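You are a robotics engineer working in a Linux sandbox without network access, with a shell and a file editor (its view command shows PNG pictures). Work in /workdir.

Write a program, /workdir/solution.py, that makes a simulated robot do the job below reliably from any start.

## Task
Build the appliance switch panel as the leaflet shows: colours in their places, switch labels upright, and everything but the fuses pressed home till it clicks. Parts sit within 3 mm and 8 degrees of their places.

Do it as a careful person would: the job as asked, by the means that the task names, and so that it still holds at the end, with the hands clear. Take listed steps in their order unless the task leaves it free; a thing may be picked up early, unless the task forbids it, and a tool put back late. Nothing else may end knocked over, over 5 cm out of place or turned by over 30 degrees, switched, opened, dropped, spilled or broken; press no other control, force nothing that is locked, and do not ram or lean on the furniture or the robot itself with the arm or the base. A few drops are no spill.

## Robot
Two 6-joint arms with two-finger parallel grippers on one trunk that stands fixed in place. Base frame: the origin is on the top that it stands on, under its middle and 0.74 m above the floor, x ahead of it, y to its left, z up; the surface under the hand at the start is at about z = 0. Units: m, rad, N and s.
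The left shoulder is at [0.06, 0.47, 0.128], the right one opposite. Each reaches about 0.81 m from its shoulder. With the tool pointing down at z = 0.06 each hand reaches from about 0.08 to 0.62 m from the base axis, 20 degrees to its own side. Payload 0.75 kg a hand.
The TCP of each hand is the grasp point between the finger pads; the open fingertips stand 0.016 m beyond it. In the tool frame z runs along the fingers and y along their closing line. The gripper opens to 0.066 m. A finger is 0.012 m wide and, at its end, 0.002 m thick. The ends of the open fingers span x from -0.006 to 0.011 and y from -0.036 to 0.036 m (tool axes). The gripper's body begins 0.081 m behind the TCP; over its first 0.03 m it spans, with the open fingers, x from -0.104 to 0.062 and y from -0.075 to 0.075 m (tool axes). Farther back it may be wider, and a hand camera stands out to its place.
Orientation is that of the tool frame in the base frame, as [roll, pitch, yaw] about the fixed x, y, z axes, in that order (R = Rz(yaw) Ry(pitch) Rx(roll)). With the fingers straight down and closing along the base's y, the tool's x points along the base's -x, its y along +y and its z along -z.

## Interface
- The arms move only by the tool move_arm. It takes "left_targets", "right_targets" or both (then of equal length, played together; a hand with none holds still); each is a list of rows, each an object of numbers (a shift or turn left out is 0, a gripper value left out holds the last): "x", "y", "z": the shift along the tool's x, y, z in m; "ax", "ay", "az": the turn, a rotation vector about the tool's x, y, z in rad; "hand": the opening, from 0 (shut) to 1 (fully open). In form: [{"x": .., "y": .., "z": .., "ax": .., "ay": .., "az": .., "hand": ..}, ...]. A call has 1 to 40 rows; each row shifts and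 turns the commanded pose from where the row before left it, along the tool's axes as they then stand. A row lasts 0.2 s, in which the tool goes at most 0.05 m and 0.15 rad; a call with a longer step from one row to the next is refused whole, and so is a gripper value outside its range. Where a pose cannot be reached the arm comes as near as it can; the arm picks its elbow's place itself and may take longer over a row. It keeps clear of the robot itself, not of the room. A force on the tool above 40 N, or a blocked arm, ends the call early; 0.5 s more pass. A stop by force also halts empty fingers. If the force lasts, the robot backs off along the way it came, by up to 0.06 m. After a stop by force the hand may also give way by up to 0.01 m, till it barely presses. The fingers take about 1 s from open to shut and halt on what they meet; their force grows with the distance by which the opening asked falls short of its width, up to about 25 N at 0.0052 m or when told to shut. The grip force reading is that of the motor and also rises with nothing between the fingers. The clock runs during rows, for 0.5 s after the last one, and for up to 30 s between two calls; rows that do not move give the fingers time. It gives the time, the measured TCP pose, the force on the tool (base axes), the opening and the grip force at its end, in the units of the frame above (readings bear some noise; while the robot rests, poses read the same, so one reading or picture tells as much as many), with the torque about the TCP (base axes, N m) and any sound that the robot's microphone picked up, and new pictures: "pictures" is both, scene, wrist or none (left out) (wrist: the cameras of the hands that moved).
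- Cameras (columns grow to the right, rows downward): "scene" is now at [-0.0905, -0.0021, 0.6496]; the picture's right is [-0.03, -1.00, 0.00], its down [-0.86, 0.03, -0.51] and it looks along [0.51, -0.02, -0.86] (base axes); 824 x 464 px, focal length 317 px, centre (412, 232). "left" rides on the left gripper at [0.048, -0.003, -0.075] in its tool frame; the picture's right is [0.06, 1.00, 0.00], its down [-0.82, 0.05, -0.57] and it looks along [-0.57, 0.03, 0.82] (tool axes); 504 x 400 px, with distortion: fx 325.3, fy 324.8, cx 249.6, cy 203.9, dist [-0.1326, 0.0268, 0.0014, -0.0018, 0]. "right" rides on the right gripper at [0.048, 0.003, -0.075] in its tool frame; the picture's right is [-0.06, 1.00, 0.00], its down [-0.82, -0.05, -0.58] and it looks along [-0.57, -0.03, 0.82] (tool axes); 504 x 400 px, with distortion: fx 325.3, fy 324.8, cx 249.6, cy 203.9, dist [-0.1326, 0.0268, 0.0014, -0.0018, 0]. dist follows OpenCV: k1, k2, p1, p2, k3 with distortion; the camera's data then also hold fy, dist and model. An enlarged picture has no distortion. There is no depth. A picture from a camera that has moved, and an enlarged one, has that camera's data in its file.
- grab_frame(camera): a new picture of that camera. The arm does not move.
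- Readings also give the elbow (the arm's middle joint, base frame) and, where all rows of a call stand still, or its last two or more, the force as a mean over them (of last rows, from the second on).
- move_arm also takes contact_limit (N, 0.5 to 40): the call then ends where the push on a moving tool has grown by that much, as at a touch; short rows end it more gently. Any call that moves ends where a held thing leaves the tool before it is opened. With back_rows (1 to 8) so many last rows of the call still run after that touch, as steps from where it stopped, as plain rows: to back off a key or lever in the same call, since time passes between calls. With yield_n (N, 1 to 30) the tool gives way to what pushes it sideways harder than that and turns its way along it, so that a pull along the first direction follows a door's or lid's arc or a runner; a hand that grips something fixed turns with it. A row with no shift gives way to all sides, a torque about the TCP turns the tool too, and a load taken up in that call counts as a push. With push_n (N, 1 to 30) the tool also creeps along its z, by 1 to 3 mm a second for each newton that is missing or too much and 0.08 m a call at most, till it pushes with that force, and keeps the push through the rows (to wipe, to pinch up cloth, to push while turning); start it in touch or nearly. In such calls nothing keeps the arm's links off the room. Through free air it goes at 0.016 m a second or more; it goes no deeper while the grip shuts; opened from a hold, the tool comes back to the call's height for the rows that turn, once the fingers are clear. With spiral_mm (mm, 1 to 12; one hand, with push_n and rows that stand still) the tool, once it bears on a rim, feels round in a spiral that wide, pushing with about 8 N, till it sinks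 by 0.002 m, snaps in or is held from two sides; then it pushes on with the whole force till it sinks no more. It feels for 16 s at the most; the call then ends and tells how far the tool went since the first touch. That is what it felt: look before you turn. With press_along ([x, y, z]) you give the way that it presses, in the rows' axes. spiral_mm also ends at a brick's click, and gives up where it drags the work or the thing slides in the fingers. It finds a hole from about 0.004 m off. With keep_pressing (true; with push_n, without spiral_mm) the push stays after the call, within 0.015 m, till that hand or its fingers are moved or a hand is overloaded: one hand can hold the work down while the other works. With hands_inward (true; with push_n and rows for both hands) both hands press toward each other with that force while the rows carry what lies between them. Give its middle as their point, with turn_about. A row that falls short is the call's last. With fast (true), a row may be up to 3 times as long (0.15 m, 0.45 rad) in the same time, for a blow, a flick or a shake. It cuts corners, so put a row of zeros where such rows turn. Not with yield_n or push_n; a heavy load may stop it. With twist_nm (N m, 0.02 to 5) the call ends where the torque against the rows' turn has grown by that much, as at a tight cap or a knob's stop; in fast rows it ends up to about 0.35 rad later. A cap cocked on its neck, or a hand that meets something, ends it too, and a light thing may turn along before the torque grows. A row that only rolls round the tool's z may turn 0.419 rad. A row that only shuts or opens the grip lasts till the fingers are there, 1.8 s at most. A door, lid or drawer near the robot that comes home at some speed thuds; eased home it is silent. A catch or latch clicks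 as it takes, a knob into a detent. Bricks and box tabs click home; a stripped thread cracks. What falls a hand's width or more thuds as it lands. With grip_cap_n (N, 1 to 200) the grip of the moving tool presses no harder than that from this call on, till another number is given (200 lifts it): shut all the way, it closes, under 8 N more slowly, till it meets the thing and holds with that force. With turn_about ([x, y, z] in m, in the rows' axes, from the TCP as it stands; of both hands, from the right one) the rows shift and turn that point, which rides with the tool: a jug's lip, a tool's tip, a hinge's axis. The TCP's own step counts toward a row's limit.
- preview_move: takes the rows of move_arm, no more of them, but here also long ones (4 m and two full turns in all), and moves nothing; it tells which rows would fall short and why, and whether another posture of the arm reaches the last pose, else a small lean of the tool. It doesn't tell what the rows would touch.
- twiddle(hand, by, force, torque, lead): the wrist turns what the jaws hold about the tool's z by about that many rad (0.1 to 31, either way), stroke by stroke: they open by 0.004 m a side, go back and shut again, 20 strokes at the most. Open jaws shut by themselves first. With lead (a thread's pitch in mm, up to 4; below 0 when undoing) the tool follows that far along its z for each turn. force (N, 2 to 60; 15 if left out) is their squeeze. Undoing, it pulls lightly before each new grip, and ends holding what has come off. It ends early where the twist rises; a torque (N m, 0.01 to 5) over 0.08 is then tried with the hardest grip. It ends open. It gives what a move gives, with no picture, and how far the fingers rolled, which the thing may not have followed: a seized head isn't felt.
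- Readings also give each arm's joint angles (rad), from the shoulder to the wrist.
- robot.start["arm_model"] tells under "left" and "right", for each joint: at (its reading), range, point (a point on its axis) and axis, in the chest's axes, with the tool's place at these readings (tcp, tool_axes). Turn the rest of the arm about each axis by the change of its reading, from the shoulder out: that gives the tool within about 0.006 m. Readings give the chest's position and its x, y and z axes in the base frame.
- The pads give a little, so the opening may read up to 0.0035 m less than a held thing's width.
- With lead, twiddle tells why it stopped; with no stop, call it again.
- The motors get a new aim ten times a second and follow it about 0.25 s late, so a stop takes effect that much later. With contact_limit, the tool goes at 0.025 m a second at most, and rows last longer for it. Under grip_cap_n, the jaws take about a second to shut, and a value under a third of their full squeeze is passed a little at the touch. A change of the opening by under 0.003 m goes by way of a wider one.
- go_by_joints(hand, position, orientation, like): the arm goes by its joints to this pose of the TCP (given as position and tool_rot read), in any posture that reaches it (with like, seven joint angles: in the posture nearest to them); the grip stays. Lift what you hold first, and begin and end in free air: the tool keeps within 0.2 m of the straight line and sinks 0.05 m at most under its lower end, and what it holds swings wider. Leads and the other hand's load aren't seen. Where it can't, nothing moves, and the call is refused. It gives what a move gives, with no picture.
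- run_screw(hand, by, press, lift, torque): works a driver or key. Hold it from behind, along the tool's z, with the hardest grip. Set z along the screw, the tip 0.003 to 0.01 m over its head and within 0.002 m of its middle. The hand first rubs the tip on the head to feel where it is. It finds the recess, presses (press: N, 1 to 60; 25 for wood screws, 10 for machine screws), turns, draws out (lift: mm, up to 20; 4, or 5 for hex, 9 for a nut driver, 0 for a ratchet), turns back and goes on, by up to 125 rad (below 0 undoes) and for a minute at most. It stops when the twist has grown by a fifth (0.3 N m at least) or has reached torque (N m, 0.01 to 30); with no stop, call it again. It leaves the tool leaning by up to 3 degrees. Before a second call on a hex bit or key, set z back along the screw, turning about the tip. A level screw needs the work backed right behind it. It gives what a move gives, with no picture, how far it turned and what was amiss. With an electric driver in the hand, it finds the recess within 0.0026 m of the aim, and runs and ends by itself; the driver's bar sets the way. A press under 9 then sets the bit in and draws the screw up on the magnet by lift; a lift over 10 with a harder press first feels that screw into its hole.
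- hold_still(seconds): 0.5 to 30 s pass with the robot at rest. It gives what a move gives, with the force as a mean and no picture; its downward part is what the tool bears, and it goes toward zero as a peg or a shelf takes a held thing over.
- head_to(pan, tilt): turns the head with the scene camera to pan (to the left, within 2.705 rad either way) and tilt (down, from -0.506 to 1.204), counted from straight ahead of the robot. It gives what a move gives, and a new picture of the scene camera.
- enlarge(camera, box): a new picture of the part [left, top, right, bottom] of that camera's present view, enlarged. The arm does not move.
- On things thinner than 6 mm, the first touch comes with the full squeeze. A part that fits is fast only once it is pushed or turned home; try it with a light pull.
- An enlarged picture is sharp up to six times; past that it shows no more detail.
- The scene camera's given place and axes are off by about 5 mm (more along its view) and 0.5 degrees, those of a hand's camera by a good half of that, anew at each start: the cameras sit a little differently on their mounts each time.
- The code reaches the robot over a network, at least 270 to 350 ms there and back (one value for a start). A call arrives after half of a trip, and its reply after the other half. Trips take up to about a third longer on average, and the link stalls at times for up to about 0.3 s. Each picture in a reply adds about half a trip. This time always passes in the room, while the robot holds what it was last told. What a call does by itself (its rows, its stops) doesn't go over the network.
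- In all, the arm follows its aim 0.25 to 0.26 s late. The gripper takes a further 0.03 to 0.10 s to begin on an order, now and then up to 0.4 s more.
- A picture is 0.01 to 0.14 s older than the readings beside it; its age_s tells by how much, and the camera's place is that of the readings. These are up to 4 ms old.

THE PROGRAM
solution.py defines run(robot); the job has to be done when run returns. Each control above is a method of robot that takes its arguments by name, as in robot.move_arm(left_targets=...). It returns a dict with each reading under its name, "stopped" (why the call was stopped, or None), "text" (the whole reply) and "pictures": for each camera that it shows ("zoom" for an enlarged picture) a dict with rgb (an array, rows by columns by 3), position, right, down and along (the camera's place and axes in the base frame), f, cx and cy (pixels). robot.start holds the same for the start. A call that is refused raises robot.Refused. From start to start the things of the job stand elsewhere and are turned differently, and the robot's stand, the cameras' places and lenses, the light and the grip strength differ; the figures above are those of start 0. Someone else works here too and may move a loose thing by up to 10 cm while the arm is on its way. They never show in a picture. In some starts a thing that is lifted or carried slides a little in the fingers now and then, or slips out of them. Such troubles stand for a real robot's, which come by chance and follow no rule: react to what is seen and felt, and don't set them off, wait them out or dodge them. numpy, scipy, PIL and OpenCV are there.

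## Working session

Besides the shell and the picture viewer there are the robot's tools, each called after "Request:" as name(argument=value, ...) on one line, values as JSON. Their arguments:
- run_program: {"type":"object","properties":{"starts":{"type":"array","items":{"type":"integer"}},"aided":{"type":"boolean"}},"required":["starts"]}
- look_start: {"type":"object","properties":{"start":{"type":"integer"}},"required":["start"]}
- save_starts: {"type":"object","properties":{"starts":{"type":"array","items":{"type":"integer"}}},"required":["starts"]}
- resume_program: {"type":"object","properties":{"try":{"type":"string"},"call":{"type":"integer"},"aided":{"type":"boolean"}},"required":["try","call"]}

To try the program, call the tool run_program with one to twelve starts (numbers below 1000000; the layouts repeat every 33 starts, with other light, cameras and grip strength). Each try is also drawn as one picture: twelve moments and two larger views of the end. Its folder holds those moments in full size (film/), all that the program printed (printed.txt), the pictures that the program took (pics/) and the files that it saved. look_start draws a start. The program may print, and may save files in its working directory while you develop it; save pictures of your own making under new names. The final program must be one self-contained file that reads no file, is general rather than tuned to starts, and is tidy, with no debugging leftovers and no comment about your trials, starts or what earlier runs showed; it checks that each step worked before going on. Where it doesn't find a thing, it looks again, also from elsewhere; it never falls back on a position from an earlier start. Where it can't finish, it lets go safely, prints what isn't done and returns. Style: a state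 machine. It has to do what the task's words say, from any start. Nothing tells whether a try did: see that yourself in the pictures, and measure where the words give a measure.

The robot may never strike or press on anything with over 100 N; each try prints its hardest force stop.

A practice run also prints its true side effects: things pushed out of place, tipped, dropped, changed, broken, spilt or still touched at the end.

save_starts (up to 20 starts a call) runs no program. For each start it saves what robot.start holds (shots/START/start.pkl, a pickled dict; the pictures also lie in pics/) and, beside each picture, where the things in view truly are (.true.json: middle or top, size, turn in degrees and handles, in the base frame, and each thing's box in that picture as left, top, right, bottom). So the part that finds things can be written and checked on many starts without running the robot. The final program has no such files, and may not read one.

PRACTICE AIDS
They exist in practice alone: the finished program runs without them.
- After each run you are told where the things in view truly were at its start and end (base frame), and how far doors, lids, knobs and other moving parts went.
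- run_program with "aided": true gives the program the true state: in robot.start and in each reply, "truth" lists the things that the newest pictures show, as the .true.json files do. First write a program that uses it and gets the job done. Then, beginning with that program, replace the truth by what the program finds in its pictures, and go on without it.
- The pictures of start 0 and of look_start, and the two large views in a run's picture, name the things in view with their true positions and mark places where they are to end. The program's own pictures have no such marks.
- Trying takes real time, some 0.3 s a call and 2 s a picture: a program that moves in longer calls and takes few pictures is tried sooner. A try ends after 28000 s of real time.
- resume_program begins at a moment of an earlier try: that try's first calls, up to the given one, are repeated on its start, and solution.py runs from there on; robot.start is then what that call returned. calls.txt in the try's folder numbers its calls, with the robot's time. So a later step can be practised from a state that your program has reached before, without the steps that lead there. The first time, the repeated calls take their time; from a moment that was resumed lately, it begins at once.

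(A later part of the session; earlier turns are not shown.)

```bash
cd /workdir && cat src/h_station.py src/f_finder.py
```

```text
# ---------------------------------------------------------------- looking and moving about

CLEAR = 0.155
ARM_NOISE = np.linalg.inv(belief(0.6 * MM, 0.15 * DEG))
LENS_NOISE = np.linalg.inv(belief(0.2 * MM, 0.15 * DEG))
JOINT_LOW = np.array([-2.9, -1.6, 0.56, -1.3, 0.25, -2.85])
JOINT_HIGH = np.array([2.9, 1.15, 2.9, 1.3, 2.05, 2.85])


def joints_for(arm, tool):
    """The joints for a tool frame, if they keep well within their ranges."""
    joints = solve_joints(arm.shoulder, tool)
    return joints if joints is not None and ((joints > JOINT_LOW) & (joints < JOINT_HIGH)).all() else None


def viewpoint(arm, target, yaw, tilt, distance, angle=25 * DEG):
    """The tool frame that shows the target from that far, at this angle off the fingers' direction."""
    rot = tool_rot(yaw, tilt)
    return pose(target - rot @ (arm.mount[:3, 3] + distance * np.array([-math.sin(angle), 0, math.cos(angle)])), rot)


def raised(arm, tool, height):
    """The tool frame lifted to this height, and drawn toward the shoulder where the arm is too short for that."""
    out = shifted(tool, EZ * max(height - tool[2, 3], 0))
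    inward = unit((arm.shoulder - tool[:3, 3]) * (1, 1, 0))
    while norm(out[:3, 3] - HAND * out[:3, 2] - arm.shoulder) > 0.597:
        out = shifted(out, 3 * MM * inward)
    return out


def pixel_reach(view, frame, trust):
    """How far in the picture a frame this well known may lie from where it is expected."""
    spread = np.linalg.inv(trust)[:3, :3]
    side = view.frame[:3, :2]
    return 3 * math.sqrt(np.trace(side.T @ spread @ side) / 2) * view.focal[0] / norm(frame[:3, 3] - view.eye)


def clearance(points, things, limit=30 * MM):
    """How far each point, in an array of any shape, lies from the table and the things."""
    flat = points.reshape(-1, 3)
    out = np.minimum(flat[:, 2] + 3 * MM, limit)
    for shape, frame in things:
        radius = np.linalg.norm(np.vstack(shape.corners), axis=1).max() + limit
        near = np.flatnonzero((np.abs(flat[:, 0] - frame[0, 3]) < radius) & (np.abs(flat[:, 1] - frame[1, 3]) < radius))
        out[near] = np.minimum(out[near], shape.distance(carry(inverse(frame), flat[near]), limit))
    return out.reshape(points.shape[:-1])


def hand_room(tools, opening, things, lifts=(0,)):
    """For each tool frame, lifted by each of the lifts, the least clearance of the fingers and of the body."""
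    tools = np.array(tools).reshape(-1, 4, 4)
    rooms = []
    for points in hand_points(opening):
        placed = points @ tools[:, :3, :3].transpose(0, 2, 1) + tools[:, None, :3, 3]
        rooms.append(np.min([clearance(placed + EZ * lift, things).min(1) for lift in lifts], axis=0))
    return rooms


def spot_shape(view, shape, starts, height):
    """Looks for a fixed thing that stands level at this height, near any of the starts."""
    tried = sorted((slide(view, shape, start, (), 24) for start in starts), key=lambda t: -t[0])
    fits = []
    for _, frame in tried[:6]:
        x, y, z = view.on_level(view.project(frame[:3, 3]), height)[0]
        fits.append(search([view], shape, flat_pose(x, y, z, heading(frame)), belief((0.02, 0.02, 0.003), (0.004, 0.01, 0.1)),
                           8, rolls=np.arange(-3, 4, 3) * DEG, keep=1))
    return max(fits, key=lambda fit: fit.share)


class Station:
    """Both arms, the cameras, the panel as far as it is built and what lies round it."""

    def __init__(self, robot):
        self.link = Link(robot)
        self.calibration = Calibration()
        self.arms = [Arm(self.link, self.calibration, side) for side in SIDES]
        self.panel = housing_shape()
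        self.fixtures, self.parts, self.clutter = {}, [], []
        self.overview = None

    def housing(self):
        return self.calibration.housing()

    def fixed_things(self):
        return [(self.panel, self.housing()), *MAST, *self.arms[0].foot(), *self.arms[1].foot()]

    def obstacles(self, without=None):
        return (self.fixed_things() + list(self.fixtures.values()) + self.clutter
                + [(part.kind.shape, part.frame) for part in self.parts if part is not without])

    # moving

    def route(self, arm, goal, pace=0.04):
        """Up, across and down to the goal."""
        start = arm.tool()
        rises = [raised(arm, frame, min(frame[2, 3] + 0.05, CLEAR)) for frame in (start, goal)]
        stops = [start, raised(arm, start, CLEAR), raised(arm, goal, CLEAR), goal]
        for k, rise, end in ((3, rises[1], stops[2]), (1, rises[0], stops[1])):
            if norm((end - rise)[:2, 3]) > 5 * MM:
                stops.insert(k, rise)
        frames = []
        for start, end in zip(stops, stops[1:]):
            if norm(gap(start, end)) > 1 * MM:
                frames += arm.glide(start, end, pace, around=min(start[2, 3], end[2, 3]) > CLEAR - 1 * MM)
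        return frames or [goal]

    def travel(self, arm, goal, pace=0.04, **options):
        for other in self.arms:
            if other is not arm:
                self.park(other)
        return arm.follow(self.route(arm, goal, pace), **options)

    def park(self, arm):
        yaw = math.copysign(35 * DEG, arm.shoulder[1])
        spot = pose(arm.shoulder + np.array([0.27 * math.cos(yaw), 0.27 * math.sin(yaw), 0.09]), tool_rot(yaw))
        for _ in range(3):
            if norm(gap(arm.tool(), spot)[:3]) > 0.04:
                arm.follow(self.route(arm, spot, 0.05))

    # calibrating

    def scene_view(self, picture):
        return View(picture, self.calibration.scene(camera_frame(picture)))

    def zoom(self, box):
        return self.link.call("enlarge", camera="scene", box=[float(edge) for edge in box])["pictures"]["zoom"]

    def find_housing(self, tilt):
        """Finds the housing with the scene camera, and learns from it how that camera sits."""
        cal = self.calibration
        self.overview = self.link.call("head_to", pan=0.0, tilt=tilt)["pictures"]["scene"]
        view = self.scene_view(self.overview)
        starts = [flat_pose(x, y, DECK * MM, yaw * DEG) for x in (0.2, 0.28, 0.36, 0.44)
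                  for y in np.arange(-0.24, 0.25, 0.08) for yaw in (-5, 0, 5)]
        rough = spot_shape(view, self.panel, starts, DECK * MM)
        if rough.share < 0.5:
            return False
        cal.state[36:38] = rough.frame[:2, 3]
        middle = view.project(rough.frame[:3, 3])[0]
        picture = self.zoom(np.r_[middle - view.size / 7, middle + view.size / 7])
        view, given = self.scene_view(picture), camera_frame(picture)
        frame, slopes, trust = cal.expect(
            lambda state: view.frame @ inverse(cal.scene(given, state)) @ cal.housing(state), LENS_NOISE)
        fit = search([view], self.panel, rough.frame, trust, 16)
        if fit.share > 0.6:
            cal.learn(frame, slopes, fit, LENS_NOISE)
        return fit.share > 0.6

    def find_fixtures(self):
        """Finds the leaflet and the fuse rack, which the hands must keep clear of."""
        view, (x, y, _) = self.scene_view(self.overview), self.housing()[:3, 3]
        for name, shape, xs, ys, yaws in (
                ("leaflet", leaflet_shape(), (0.15, 0.25, 0.35, 0.45), np.arange(-0.3, 0.31, 0.1), (-6, -3, 0, 3, 6)),
                ("fuse rack", fuse_rack_shape(), (0.02, 0.1, 0.18), (-0.3, -0.23), (0,))):
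            fit = spot_shape(view, shape, [flat_pose(x + a, y + b, 0, c * DEG) for a, b, c in product(xs, ys, yaws)], 0.0)
            if fit.share > 0.5:
                self.fixtures[name] = (shape, flat_pose(*fit.frame[:2, 3], 0, heading(fit.frame)))

    def see_fingers(self, arm, view):
        """Learns from the fingertips in a view how the camera sits on the hand."""
        cal = self.calibration
        frame, slopes, trust = cal.expect(lambda state: view.frame @ inverse(cal.mount(arm, state)), LENS_NOISE)
        reach, shape = pixel_reach(view, frame, trust), finger_shape(arm.opening())
        fit = search([view], shape, frame, trust, max(reach, 6), depths=np.arange(-14, 15, 2) * MM if reach > 12 else (0,))
        if fit.share > 0.6:
            cal.learn(frame, slopes, fit, LENS_NOISE)
        return fit.share > 0.6

    def see_panel(self, arm, view, hiding=()):
        """Finds the panel in a hand's view and learns from it; returns its frame as the arm now reckons, or None."""
        cal, joints = self.calibration, arm.joints()
        frame, slopes, trust = cal.expect(lambda state: view.frame @ inverse(
            cal.tool(arm, joints, state) @ cal.mount(arm, state)) @ cal.housing(state), ARM_NOISE)
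        reach = pixel_reach(view, frame, trust)
        blockers, wide = [(*thing, 1 * MM) for thing in (arm.jaws(), *hiding)], reach > 16
        fit = search([view], self.panel, frame, trust / 4, max(reach, 8), blockers, keep=3 if wide else 1,
                     rolls=np.arange(-4, 5, 2) * DEG if wide else (0,), depths=(-12 * MM, 0, 12 * MM) if wide else (0,))
        if fit.share < 0.55:
            return None
        seen = inverse(view.frame) @ fit.frame
        cal.learn(frame, slopes, fit, ARM_NOISE)
        view.frame = arm.tool() @ cal.mount(arm)
        return view.frame @ seen

    def calibrate(self, arm):
        """Shows the hand's camera its fingers and the housing; tells whether it saw enough of both."""
        sign = -math.copysign(1, arm.shoulder[1])
        bare = pose(arm.shoulder + (0.27, 0, 0.02), tool_rot(0, -10 * DEG))
        fingers = sum(self.see_fingers(arm, self.travel(arm, bare, hand=opening, still=4, picture=True))
                      for opening in (0.055, 0.036, 0.016))
        panels = 0
        for yaw, tilt, distance in ((60, 10, 0.24), (90, 25, 0.19), (135, 10, 0.2), (90, -5, 0.2), (20, 5, 0.2),
                                    (-20, -5, 0.2), (60, 30, 0.2), (90, 10, 0.17)):
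            goal = raised(arm, viewpoint(arm, self.housing()[:3, 3], sign * yaw * DEG, tilt * DEG, distance), 0.11)
            if hand_room(goal, OPEN, self.obstacles())[1][0] > 25 * MM:
                panels += self.see_panel(arm, self.travel(arm, goal, hand=OPEN, still=1, picture=True)) is not None
        return fingers >= 2 and panels >= 3

    # surveying

    def bench_view(self):
        """The bench as the scene camera shows it, put together from enlarged pieces."""
        plain = self.scene_view(self.overview)
        width, height = plain.size
        rows = plain.project([(BENCH[1, 0], 0, 0.04), (BENCH[0, 0] + 0.02, 0, 0)])[:, 1]
        tall = min(max(np.ptp(rows) / 2, height / 3 + 1), height / 2)
        wide, zoom = tall * width / height, height / tall
        top = np.clip(rows.mean() - tall, 0, height - 2 * tall)
        whole = dict(self.overview, f=self.overview["f"] * zoom, cx=self.overview["cx"] * zoom,
                     cy=(self.overview["cy"] - top) * zoom, rgb=np.zeros((2 * height, round(width * zoom), 3), np.uint8))
        for upper, left in product((top, top + tall), np.linspace(0, width - wide, 3)):
            piece = self.zoom((left, upper, left + wide, upper + tall))
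            scale = whole["f"] / piece["f"]
            place = [(scale, 0, whole["cx"] - 0.5 - scale * (piece["cx"] - 0.5)),
                     (0, scale, whole["cy"] - 0.5 - scale * (piece["cy"] - 0.5))]
            size = whole["rgb"].shape[1::-1]
            covered = cv2.warpAffine(np.ones((height, width), np.uint8), np.array(place), size, flags=cv2.INTER_NEAREST)
            pasted = cv2.warpAffine(np.ascontiguousarray(piece["rgb"]), np.array(place), size, borderMode=cv2.BORDER_REPLICATE)
            whole["rgb"][covered > 0] = pasted[covered > 0]
        return self.scene_view(whole)

    def finder(self, view, hiding):
        return Finder(view, list(self.fixtures.values()), self.fixed_things() + hiding)

    def survey(self, wanted):
        """Looks over the bench with both arms out of the way."""
        for arm in self.arms:
            self.park(arm)
        finder = self.finder(self.bench_view(), self.arms[0].limbs() + self.arms[1].limbs())
        self.parts = finder.find(self.parts, wanted)
        racked = [part.middle() for part in self.parts if part.kind in YOKES and part.middle()[2] > RACK_TOP * MM]
        if racked and "yoke rack" not in self.fixtures:
            self.fixtures["yoke rack"] = (yoke_rack_shape(), flat_pose(*np.mean(racked, axis=0)[:2]))
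            finder.free &= ~finder.view.outline([self.fixtures["yoke rack"]], 3)
        self.clutter = finder.clutter()

    def hand_survey(self, arm, view, wanted):
        self.parts = self.finder(view, [arm.jaws()]).find(self.parts, wanted)
# ---------------------------------------------------------------- finding loose parts in a picture

TINTS = {"table": (0, 0), "plain": (-0.19, 0.28), "blue": (-0.61, 0.73), "green": (-0.85, -0.27),
         "yellow": (0.0, -1.0), "orange": (0.58, -0.58), "red": (0.9, 0.07), "brown": (0.19, -0.1)}
TINT = {name: index for index, name in enumerate(TINTS)}
BENCH = np.array([(-0.03, -0.70), (0.76, 0.58)])
GOOD = 0.6


def on_bench(points):
    return ((points[..., :2] > BENCH[0]) & (points[..., :2] < BENCH[1])).all(-1)


def rest_poses(kind, fallen):
    """The ways in which a part may lie with its middle over the origin."""
    if fallen:
        return []
    return [np.eye(4)] + ([pose(EZ * RACK_TOP * MM)] if kind in YOKES else [])


class Finder:
    """Finds parts in one view by their colour against the table's, and by their edges."""

    def __init__(self, view, fixtures, hiding=()):
        self.view, self.blockers = view, [(shape, frame, 1 * MM) for shape, frame in hiding]
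        width, height = view.size
        grid = np.mgrid[0:height + 8:8, 0:width + 8:8][::-1].transpose(1, 2, 0)
        bench = on_bench(view.on_level(grid.reshape(-1, 2), 0.0)).reshape(grid.shape[:2])
        self.hidden = view.outline(hiding, 2)
        self.free = bench.repeat(8, 0).repeat(8, 1)[:height, :width] & ~view.outline(fixtures, 3) & ~grown(self.hidden, 1)
        logs = np.log(view.soft + 6)
        sample = logs[::3, ::3][self.free[::3, ::3]] if self.free[::3, ::3].sum() > 300 else logs.reshape(-1, 3)
        self.light = logs[..., 1] - np.median(sample[:, 1])
        self.chroma = logs[..., ::2] - logs[..., 1:2] - np.median(sample[:, ::2] - sample[:, 1:2], axis=0)
        self.tint = np.argmin([((self.chroma - np.float32(tint)) ** 2).sum(2) for tint in TINTS.values()], axis=0)
        self.tint[(self.tint == TINT["table"]) & (self.light < -1.1)] = TINT["plain"]
        self.tint[(self.tint == TINT["brown"]) & (self.light > -0.15)] = TINT["table"]

    def visible(self, part):
        """The share of a part that this view should show."""
        points = carry(part.frame, part.kind.corners)
        pixels = self.view.project(points)
        inside = self.view.inside(pixels) & ((points - self.view.eye) @ self.view.frame[:3, 2] > 0.02)
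        u, v = pixels[inside].astype(int).T
        return (~self.hidden[v, u]).sum() / len(points)

    def fuse_colour(self, frame):
        axis = carry(frame, np.outer(np.linspace(10, 28, 19) * MM, EZ))
        sight = unit(self.view.eye - axis[0])
        facing = unit(sight - frame[:3, 2] * (sight @ frame[:3, 2]))
        side = np.cross(frame[:3, 2], facing)
        pixels = self.view.project(np.vstack([axis + (4.5 * facing + k * side) * MM for k in (-2, 0, 2)]))
        u, v = np.round(pixels[self.view.inside(pixels)]).astype(int).T
        u, v = u[~self.hidden[v, u]], v[~self.hidden[v, u]]
        if len(u) < 9:
            return None
        darker = self.light[v, u] <= np.percentile(self.light[v, u], 60)
        red, blue = np.median(self.chroma[v, u][darker], axis=0)
        return "red" if red > 0.45 else "black" if blue - red > 0.1 else "brown"

    def judge(self, kind, colour, fit, view, window):
        """A part for this fit, scored by its edges and by how well its colour fills its outline."""
        inside = view.outline([(kind.shape, fit.frame)])
        seen = ~self.hidden[window]
        core, halo = grown(inside, -1) & seen, grown(inside, 4) & ~grown(inside, 2) & seen & self.free[window]
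        if core.sum() < 12 or fit.count < 12:
            return Part(kind, colour, fit.frame)
        match, light = self.tint[window] == TINT.get(colour, TINT["plain"]), self.light[window]
        if kind is FUSE:
            match = (self.tint[window] == TINT["plain"]) & (light > -0.5)
        elif kind is CAP:
            match = match & (light < -0.2)
        elif kind.long:
            match = match & ((light > 0.15) == (kind in COVERS))
        wanted = 0.15 if kind is FUSE else 0.45 if kind.long else 0.7
        fill, spill = min(match[core].mean() / wanted, 1), match[halo].sum() / (halo.sum() + 10)
        colour = self.fuse_colour(fit.frame) if kind is FUSE else colour
        return Part(kind, colour, fit.frame, fit.share * fill * (1 - 0.7 * spill))

    def fit(self, kind, colour, starts, reach, lift=1 * MM, tip=0.3 * DEG):
        """The best part near these frames; reach, lift and tip tell how far off they may be."""
        middle = carry(starts[0], kind.centre)
        scale = self.view.scale(middle)
        view, window = self.view.crop(self.view.project(middle)[0], (norm(kind.size) * 0.7 + reach) * scale + 12)
        tried = sorted(((*slide(view, kind.shape, start, self.blockers, max(reach * scale, 4)), start)
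                        for start in starts), key=lambda t: -t[0])
        parts = []
        for _, slid, start in tried[:3]:
            middle = carry(start, kind.centre)
            frame = shifted(start, view.on_level(view.project(carry(slid, kind.centre)), middle[2])[0] - middle)
            fit = refine([view], kind.shape, frame, belief((0.02, 0.02, lift), (tip, tip, 10 * DEG)), None, self.blockers)
            parts.append(self.judge(kind, colour, fit, view, window))
        return max(parts, key=lambda part: part.score)

    def claim(self, part):
        self.free &= ~self.view.outline([(part.kind.shape, part.frame)], 3)

    def blobs(self):
        """Patches that aren't table and aren't accounted for, the largest first: area, tint and pixels."""
        found = []
        for name in list(TINTS)[1:]:
            mask = grown(grown((self.tint == TINT[name]) & self.free, -1), 1)
            count, labels, stats, middles = cv2.connectedComponentsWithStats(mask.astype(np.uint8))
            for k in range(1, count):
                left, top, width, height, size = stats[k]
                area = size / self.view.scale(self.view.on_level(middles[k], 0.02)[0]) ** 2 / MM ** 2
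                if area > 25:
                    rows, columns = np.nonzero(labels[top:top + height, left:left + width] == k)
                    found.append((area, name, np.column_stack([columns + left, rows + top])))
        return sorted(found, key=lambda blob: -blob[0])

    def clutter(self):
        """Blocks that stand for the larger blobs which no part explains."""
        blocks = []
        for area, tint, pixels in self.blobs():
            if area > 250 and tint != "brown":
                height = min(1.1 * math.sqrt(area), 70)
                middle, size, yaw = cv2.minAreaRect(np.float32(self.view.on_level(pixels, height / 2 * MM)[:, :2] / MM))
                if min(size) > 9:
                    blocks.append((block_shape(size, 0, height), flat_pose(*np.array(middle) * MM, 0, yaw * DEG)))
        return blocks

    def explain(self, area, tint, pixels, wanted, fallen):
        """The best of the wanted parts for a blob."""
        if tint in CIRCUITS:
            options = [(SWITCH, tint), (BARREL, tint)] if area > 150 else []
        else:
            options = [(FUSE, None)] if area < 1200 else []
            options += [(CAP, "black")] if 100 < area < 3000 and tint == "plain" else []
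            options += [(kind, "grey" if kind in YOKES else "white") for kind in YOKES + COVERS
                        if 1500 < area < 25000 and tint == "plain"]
        parts = []
        for kind, colour in options:
            if not any(count > 0 and k is kind and colour in (c, None) for (k, c), count in wanted.items()):
                continue
            for rest in rest_poses(kind, fallen):
                spots = self.view.on_level(pixels, carry(rest, kind.centre)[2])
                x, y, _ = spots.mean(0)
                reach = np.ptp(spots, axis=0).max() * 0.25 + (16 if kind is FUSE else 6) * MM
                yaws = kind.turns(5 * DEG if kind.long else 15 * DEG) if lean(rest) < 0.1 else np.arange(24) * 15 * DEG
                parts.append(self.fit(kind, colour, [flat_pose(x, y, 0, yaw) @ rest for yaw in yaws], reach))
        return max(parts, key=lambda part: part.score, default=None)

    def find(self, known, wanted):
        """The known parts that are still there or out of view, and those of the wanted that are new."""
        parts = []
        for part in known:
            visible = self.visible(part)
            seen = self.fit(part.kind, part.colour, [part.frame], 8 * MM) if visible > 0.3 else None
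            if seen and seen.score > GOOD - 0.1 and visible > 0.7:
                part.frame, part.score = seen.frame, seen.score
            elif visible > 0.7:
                continue
            parts.append(part)
            self.claim(part)
        wanted = wanted - Counter((part.kind, part.colour) for part in parts)
        for fallen in (False, False, True):
            for area, tint, pixels in self.blobs():
                if self.free[pixels[:, 1], pixels[:, 0]].mean() > 0.9:
                    part = self.explain(area, tint, pixels, wanted, fallen)
                    if part and part.score > GOOD and all(norm(part.middle() - p.middle()) > 9 * MM for p in parts):
                        parts.append(part)
                        wanted[part.kind, part.colour] -= 1
                        self.claim(part)
        return parts
```

```bash
cd /workdir && cat src/d_parts.py dev/hooks.py dev/sf.py dev/build.py; ls runs/011_start0 | head -20
```

```text
# ---------------------------------------------------------------- the kit and its surroundings, in mm

SLOTS = (45, 15, -15, -45)
ROW = 37
DECK = 52
RACK_TOP = 14
RIM = ((0, 1), (1, 0))


def housing_shape():
    """The origin is the middle of the deck."""
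    shape = Shape(3.0)
    shape.rect((0, 0, 0), (142, 176), RIM)
    shape.box((142, 176), -41, 0)
    shape.rect((0, 0, -41), (180, 220), RIM, weight=0.5)
    shape.box((180, 220), -DECK, -41)
    shape.box((22, 16), -36, -14, at=(0, -95))
    for x in (-ROW, ROW):
        shape.rect((x, 0, 0), (36, 120), bright=1)
    for y in SLOTS:
        shape.rect((0, y, 0), (9.2, 27.2), bright=-1, weight=2)
    shape.spacing = 1.5
    for x, y, width in ((ROW, 68, 8), (ROW, -68, 5.4), (9 - ROW, 68, 5.4), (9 - ROW, -68, 8)):
        shape.tier(width, 0, 11, None, 1.5, weight=0.3, at=(x, y))
    return shape


def yoke_shape(fused):
    shape = Shape(2.0)
    shape.tier((46, 150), 0, 8)
    for y in SLOTS:
        if fused:
            shape.ring((0, y, 8), 18.2)
        else:
            shape.rect((0, y, 8), (32.6, 20.6))
        shape.rect((-21.1, y, 8), (3.6, 22))
    for y in (68, -68):
        shape.ring((0 if fused else 9, y, 8), 8.7 if (y > 0) == fused else 6.2)
    return shape


def cover_shape(fused):
    shape = Shape(2.0)
    shape.tier((52, 156), 0, 13)
    for y in SLOTS:
        if fused:
            shape.ring((0, y, 13), 22.6, bright=1)
        else:
            shape.rect((0, y, 13), (32.9, 23.1), bright=1)
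    return shape


def barrel_shape():
    shape = Shape(1.0)
    shape.tier(18, 0, 22, 1.3, None)
    shape.tier(26, 22, 24, 0.4, 0.4)
    shape.tier(21, 24, 36, None, 0.8)
    shape.tier(16, 36, 41, None, 0.75)
    shape.ring((0, 0, 40.2), 10.8, ((-0.7, 0.7), (-0.7, 0.7)), bright=1)
    shape.ring((0, 0, 41), 12.4, ((0, 1), (-0.7, 0.7)))
    return shape


def switch_shape():
    """The white bar on the rocker lies toward +x."""
    shape = Shape(1.0)
    shape.tier((32.1, 20), 0, 22, 0.5, None)
    shape.tier((38, 25), 22, 24)
    shape.tier((32.2, 22.1), 24, 35, None, 0.6)
    rocker = pose((0, 0, 38.1), turn(-EY * 5.7 * DEG))
    shape.rect(rocker[:3, 3], (26.2, 17), RIM, rot=rocker[:3, :3])
    shape.rect(carry(rocker, EX * 9.6), (4, 15), bright=-1, weight=2, rot=rocker[:3, :3])
    shape.solid(carry(rocker, list(product((-13.1, 13.1), (-8.5, 8.5), (0, -6)))))
    return shape


def fuse_shape():
    shape = Shape(0.8)
    shape.tier(10, 0, 7.3, 0.85, None, weight=0.5)
    shape.tier(10, 7.3, 31, None, None)
    shape.tier(10, 31, 38, None, 0.85)
    for z in (7.3, 31):
        shape.ring((0, 0, z), 10, ((1, 0), (1, 0)))
    return shape


def cap_shape():
    shape = Shape(1.0)
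    shape.tier(22, 0, 20, 0.0, 1.0)
    return shape


def fuse_rack_shape():
    shape = Shape(2.0)
    shape.tier((28, 168), 0, 19)
    for y in (-63, -21, 21, 63):
        shape.ring((0, y, 19), 10.7, bright=1)
    return shape


def yoke_rack_shape():
    shape = Shape(2.0)
    shape.box((150, 104), 0, 5)
    for y in (-30, 30):
        shape.box((150, 12), 0, RACK_TOP - 0.5, at=(0, y))
    return shape


def leaflet_shape():
    """The origin is the middle of the leaflet's lower edge; it leans toward +x."""
    shape, slope = Shape(8.0), turn(-EY * 58 * DEG)
    shape.rect(slope @ EX * 153, (306, 425), bright=-1, rot=slope)
    shape.solid([(x, y, z) for x, z in ((0, 0), (162.2, 259.5), (170, 259.5), (170, 0)) for y in (-212.5, 212.5)])
    return shape


def block_shape(size, low, high):
    shape = Shape(1e3)
    shape.tier(size, low, high, None, None)
    return shape


def finger_shape(opening):
    """The outline of the fingertips in the tool's frame; opening in m."""
    shape = Shape(0.8)
    for sign in (1, -1):
        front, back, outer, flank, heel = (np.array([x, sign * (opening / MM / 2 + y), z]) for x, y, z in (
            (8.67, -0.13, 16), (-1.22, -0.2, 16), (8.67, 1.5, 16), (13.09, 12.05, -7), (-12.83, 3.03, -16.2)))
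        shape.line(front, back, EX, EX, bright=EZ, count=12)
        shape.line(front, outer, EX, EX, bright=EZ, count=3)
        shape.line(outer, flank, EX, EX, bright=EZ, count=24)
        shape.line(back, heel, EX, EX, bright=-EX, count=24)
    return shape


def jaw_shape(opening):
    """What the fingers and their carriages hide, in the tool's frame; opening in m."""
    shape, half = Shape(1.0), opening / MM / 2
    sections = (((8.7, -1.2), (-0.1, 1.5), 16), ((23.3, -28.6), (7.4, 36.4), -60))
    for sign in (1, -1):
        shape.solid([(x, sign * (half + y), z) for xs, ys, z in sections for x in xs for y in ys])
        shape.box((44, 80), -70, -37, at=(-1, sign * (half + 45)))
    return shape


def hand_points(opening):
    """Points on the outside of the hand in the tool's frame: those of the fingers, then those of the body."""
    fingers = []
    for z in (16, 10, 3, -5, -14, -24, -36, -50, -64):
        back, front = np.interp(-z, (-16, 16, 50), (-4, -14, -26)), np.interp(-z, (-16, 16, 50), (10, 16, 24))
        outer = np.interp(-z, (-16, 7, 30), (2, 12.5, 20))
        fingers += [(x, sign * (opening / MM / 2 + y), z) for sign in (1, -1) for y in (0, outer)
                    for x in np.linspace(back, front, 4)]
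    body = list(product((-25, 25), np.linspace(-75, 75, 7), (-81, -111)))
    body += product((38, 62), (-12, 12), (-66, -88))
    body += product((-104, -80, -55), (-24, 24), (-100, -150))
    body += product((-32, 32), (-36, 36), (-135, -170, -200, -235))
    return np.array(fingers) * MM, np.array(body) * MM
# ---- dev hooks
import pickle, time, os, json, traceback
np.set_printoptions(linewidth=200,suppress=True,precision=2)
U=np.array([1e3,1e3,1e3,1/DEG,1/DEG,1/DEG])
class _Dev: n=0; log=[]; fits=[]; depth=0; out=None; shapes={}; events=[]; job=None
def say(*a):
    if _Dev.out is None: _Dev.out=open('log.txt','w',buffering=1)
    print(f'[{_Dev.n}]',*a,file=_Dev.out)
_call=Link.call
def _hcall(self,control,**kw):
    r=_call(self,control,**kw); _Dev.n+=1
    d={k:v for k,v in r.items() if k not in('pictures','text','truth')}; d['pics']={c:{k:v for k,v in p.items() if k!='rgb'} for c,p in (r.get('pictures') or {}).items()}
    for c,p in (r.get('pictures') or {}).items():
        p['name']=f'{_Dev.n:04d}_{c}'
        if c!='zoom': cv2.imwrite('p'+p['name']+'.jpg',np.ascontiguousarray(p['rgb'])[:,:,::-1],[cv2.IMWRITE_JPEG_QUALITY,97,cv2.IMWRITE_JPEG_SAMPLING_FACTOR,cv2.IMWRITE_JPEG_SAMPLING_FACTOR_444])
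    d['call']=control; d['kw']=kw; d['n']=_Dev.n; _Dev.log.append(d)
    known=('time','left_','right_','chest','head','left joints allow','right joints allow','truth','scene','left:','right:','zoom','stops so far','taken','every row')
    extra=[l for l in r['text'].split('\n') if l.strip() and not l.startswith(known)]
    if extra and control!='enlarge': say('   !!',' | '.join(extra)[:260])
    return r
Link.call=_hcall
_vinit=View.__init__
def _hview(self,picture,frame):
    _vinit(self,picture,frame); self.name=picture.get('name','start'); self.meta={k:v for k,v in picture.items() if k!='rgb'}
View.__init__=_hview
_bv=Station.bench_view
def _hbv(self):
    v=_bv(self); v.name=f'{_Dev.n:04d}_bench'; cv2.imwrite('p'+v.name+'.jpg',v.rgb[:,:,::-1],[cv2.IMWRITE_JPEG_QUALITY,95,cv2.IMWRITE_JPEG_SAMPLING_FACTOR,cv2.IMWRITE_JPEG_SAMPLING_FACTOR_444])
    _Dev.events.append(dict(n=_Dev.n,what='bench',view=(v.name,v.meta,v.frame),cal=self.calibration.state.copy(),joints=[a.joints() for a in self.arms],fixtures={k:f for k,(s,f) in self.fixtures.items()},
        known=[(p.kind.name,p.colour,p.frame) for p in self.parts],built=[str(s) for s in _Dev.job.built])); return v
Station.bench_view=_hbv
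def _sh(s):
    key=(id(s),len(s.rows),len(s.solids),float(np.vstack(s.corners).sum()) if s.corners else 0)
    if key not in _Dev.shapes: _Dev.shapes[key]=('SHAPE',{k:(list(v) if isinstance(v,list) else v) for k,v in s.__dict__.items()})
    return _Dev.shapes[key]
def _flat(o):
    if isinstance(o,Shape): return _sh(o)
    if isinstance(o,(list,tuple)): return type(o)(_flat(x) for x in o)
    if isinstance(o,dict): return {k:_flat(v) for k,v in o.items()}
    return o
_last=[None]
def _wrapfit(fn,name):
    def w(views,shape,*a,**k):
        _Dev.depth+=1
        try: f=fn(views,shape,*a,**k)
        finally: _Dev.depth-=1
        if _Dev.depth==0:
            _last[0]=f; _Dev.fits.append(dict(n=_Dev.n,fn=name,views=[(v.name,v.meta,v.frame) for v in views],shape=_sh(shape),a=_flat(a),k=_flat(k),frame=f.frame,share=f.share,count=f.count))
        return f
    return w
search=_wrapfit(search,'search')
_ff=Finder.fit
def _hff(self,kind,colour,starts,*a,**k):
    p=_ff(self,kind,colour,starts,*a,**k); v=self.view
    if 'bench' not in v.name:
        if len(starts)==1 or p.score>GOOD: say('  fit',kind.name,p.colour,'%.2f'%p.score,gap(starts[0],p.frame)*U)
        _Dev.fits.append(dict(n=_Dev.n,fn='fit',views=[(v.name,v.meta,v.frame)],shape=_sh(kind.shape),a=(),k=dict(blockers=_flat(self.blockers[8:9])),frame=p.frame,share=p.score,count=0))
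    return p
Finder.fit=_hff
def _state(name):
    fn=getattr(Job,name)
    def w(self):
        _Dev.job=self; t=time.process_time(); nxt=fn(self); m=self.move; x=''
        if name=='plan' and nxt==self.approach:
            T=m.frame@m.grip.tool; G=m.goal@m.grip.tool
            x='== %s %s -> %s | %s tilt %.0f yaw %.0f>%.0f open %.0f cost %.1f at %s'%(m.part.colour,m.part.kind.name,m.step or 'bench %s'%m.goal[:2,3],m.arm.side,math.asin(np.clip(T[:3,2]@turn(EZ*tool_heading(T))[:,0],-1,1))/DEG,tool_heading(T)/DEG,tool_heading(G)/DEG,m.opening*1e3,m.cost,(m.frame[:3,3]*1e3).round())
        if name in('survey','search'):
            x='%d parts, missing %s, clutter %s'%(len(self.station.parts),[(k.name,c) for k,c in self.missing()],[(f[:2,3]*1e3).round().tolist() for s,f in self.station.clutter])
        if name=='calibrate': x=str(self.station.calibration.state[36:48]*np.r_[U,U])+str({k:(f[:2,3]*1e3).round() for k,(s,f) in self.station.fixtures.items()})
        if name=='grasp': x='opening %.1f'%(m.arm.opening()*1e3)
        if name=='inspect' and _last[0]: x='share %.2f %s'%(_last[0].share,gap(np.eye(4),inverse(self.panel@self.goal)@_last[0].frame)*U)
        say(name,'>',getattr(nxt,'__name__',None),x,'(%.0fs)'%(time.process_time()-t) if time.process_time()-t>5 else ''); return nxt
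    w.__name__=name; setattr(Job,name,w)
for _n in [n for n,f in vars(Job).items() if callable(f) and f.__code__.co_argcount==1 and n not in('run','pending','wanted','missing','stage','__init__')]: _state(_n)
_sheld=Job.see_held
def _hheld(self,view,*a):
    h=self.held; r=_sheld(self,view,*a); d=gap(h,self.held)*U; self._hs=_last[0].share
    if a or not r or norm(d[:3])>1 or norm(d[3:])>1.5 or _last[0].share<.6: say('  held',r,'%.2f'%_last[0].share,d)
    return r
Job.see_held=_hheld
_meas=Job.measure
def _hmeas(self,view):
    f=_meas(self,view)
    if f is not None: say('  rel %.2f %.2f'%(self._hs,_last[0].share),gap(self.panel@self.goal,f)*U,'F',np.array(self.move.arm.read('contact_force')).round())
    return f
Job.measure=_hmeas
_bear=Arm.bear
def _hbear(self,force,**k):
    a=carry(self.tool(),TIP); g=_bear(self,force,**k); say('  bear',(carry(self.tool(),TIP)-a)*1e3,'give %.2f'%(g*1e3),'F',np.array(self.read('contact_force')).round()); return g
Arm.bear=_hbear
def dump():
    pickle.dump(_Dev.log,open('log.pkl','wb')); pickle.dump(_Dev.fits,open('fits.pkl','wb')); pickle.dump(_Dev.events,open('events.pkl','wb'))
def guarded(fn):
    def run(robot):
        try: fn(robot)
        except Exception: say(traceback.format_exc()); print(traceback.format_exc()[-600:])
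        finally: dump()
    return run
exec(open('/workdir/dev/vt.py').read())
# sf.py RUN mode(p=pics,f=fits,c=cropped fits) scale n...
run,mode,k=sys.argv[1],sys.argv[2],float(sys.argv[3]); ns=[int(a) for a in sys.argv[4:]]
showpics(run,ns,k) if mode=='p' else showfits(loadfits(run),ns,k,mode=='c')
import sys,glob
parts=[open(f).read().rstrip('\n')+'\n\n\n' for f in sorted(glob.glob('/workdir/src/*.py'))]
if len(sys.argv)>1: parts+=[open('/workdir/dev/hooks.py').read()]+[open(f).read() for f in sys.argv[1:]]+['\nrun=guarded(run)\n']
src=''.join(parts).rstrip('\n')+'\n'; compile(src,'solution.py','exec'); open('/workdir/solution.py','w').write(src); print(len(src.split('\n')),'lines')
calls.txt
events.pkl
film
film.png
fits.pkl
log.pkl
log.txt
p0003_scene.jpg
p0005_left.jpg
p0006_left.jpg
p0007_left.jpg
p0008_left.jpg
p0009_left.jpg
p0010_left.jpg
p0011_left.jpg
p0012_left.jpg
p0013_left.jpg
p0014_left.jpg
p0015_left.jpg
p0017_right.jpg
```

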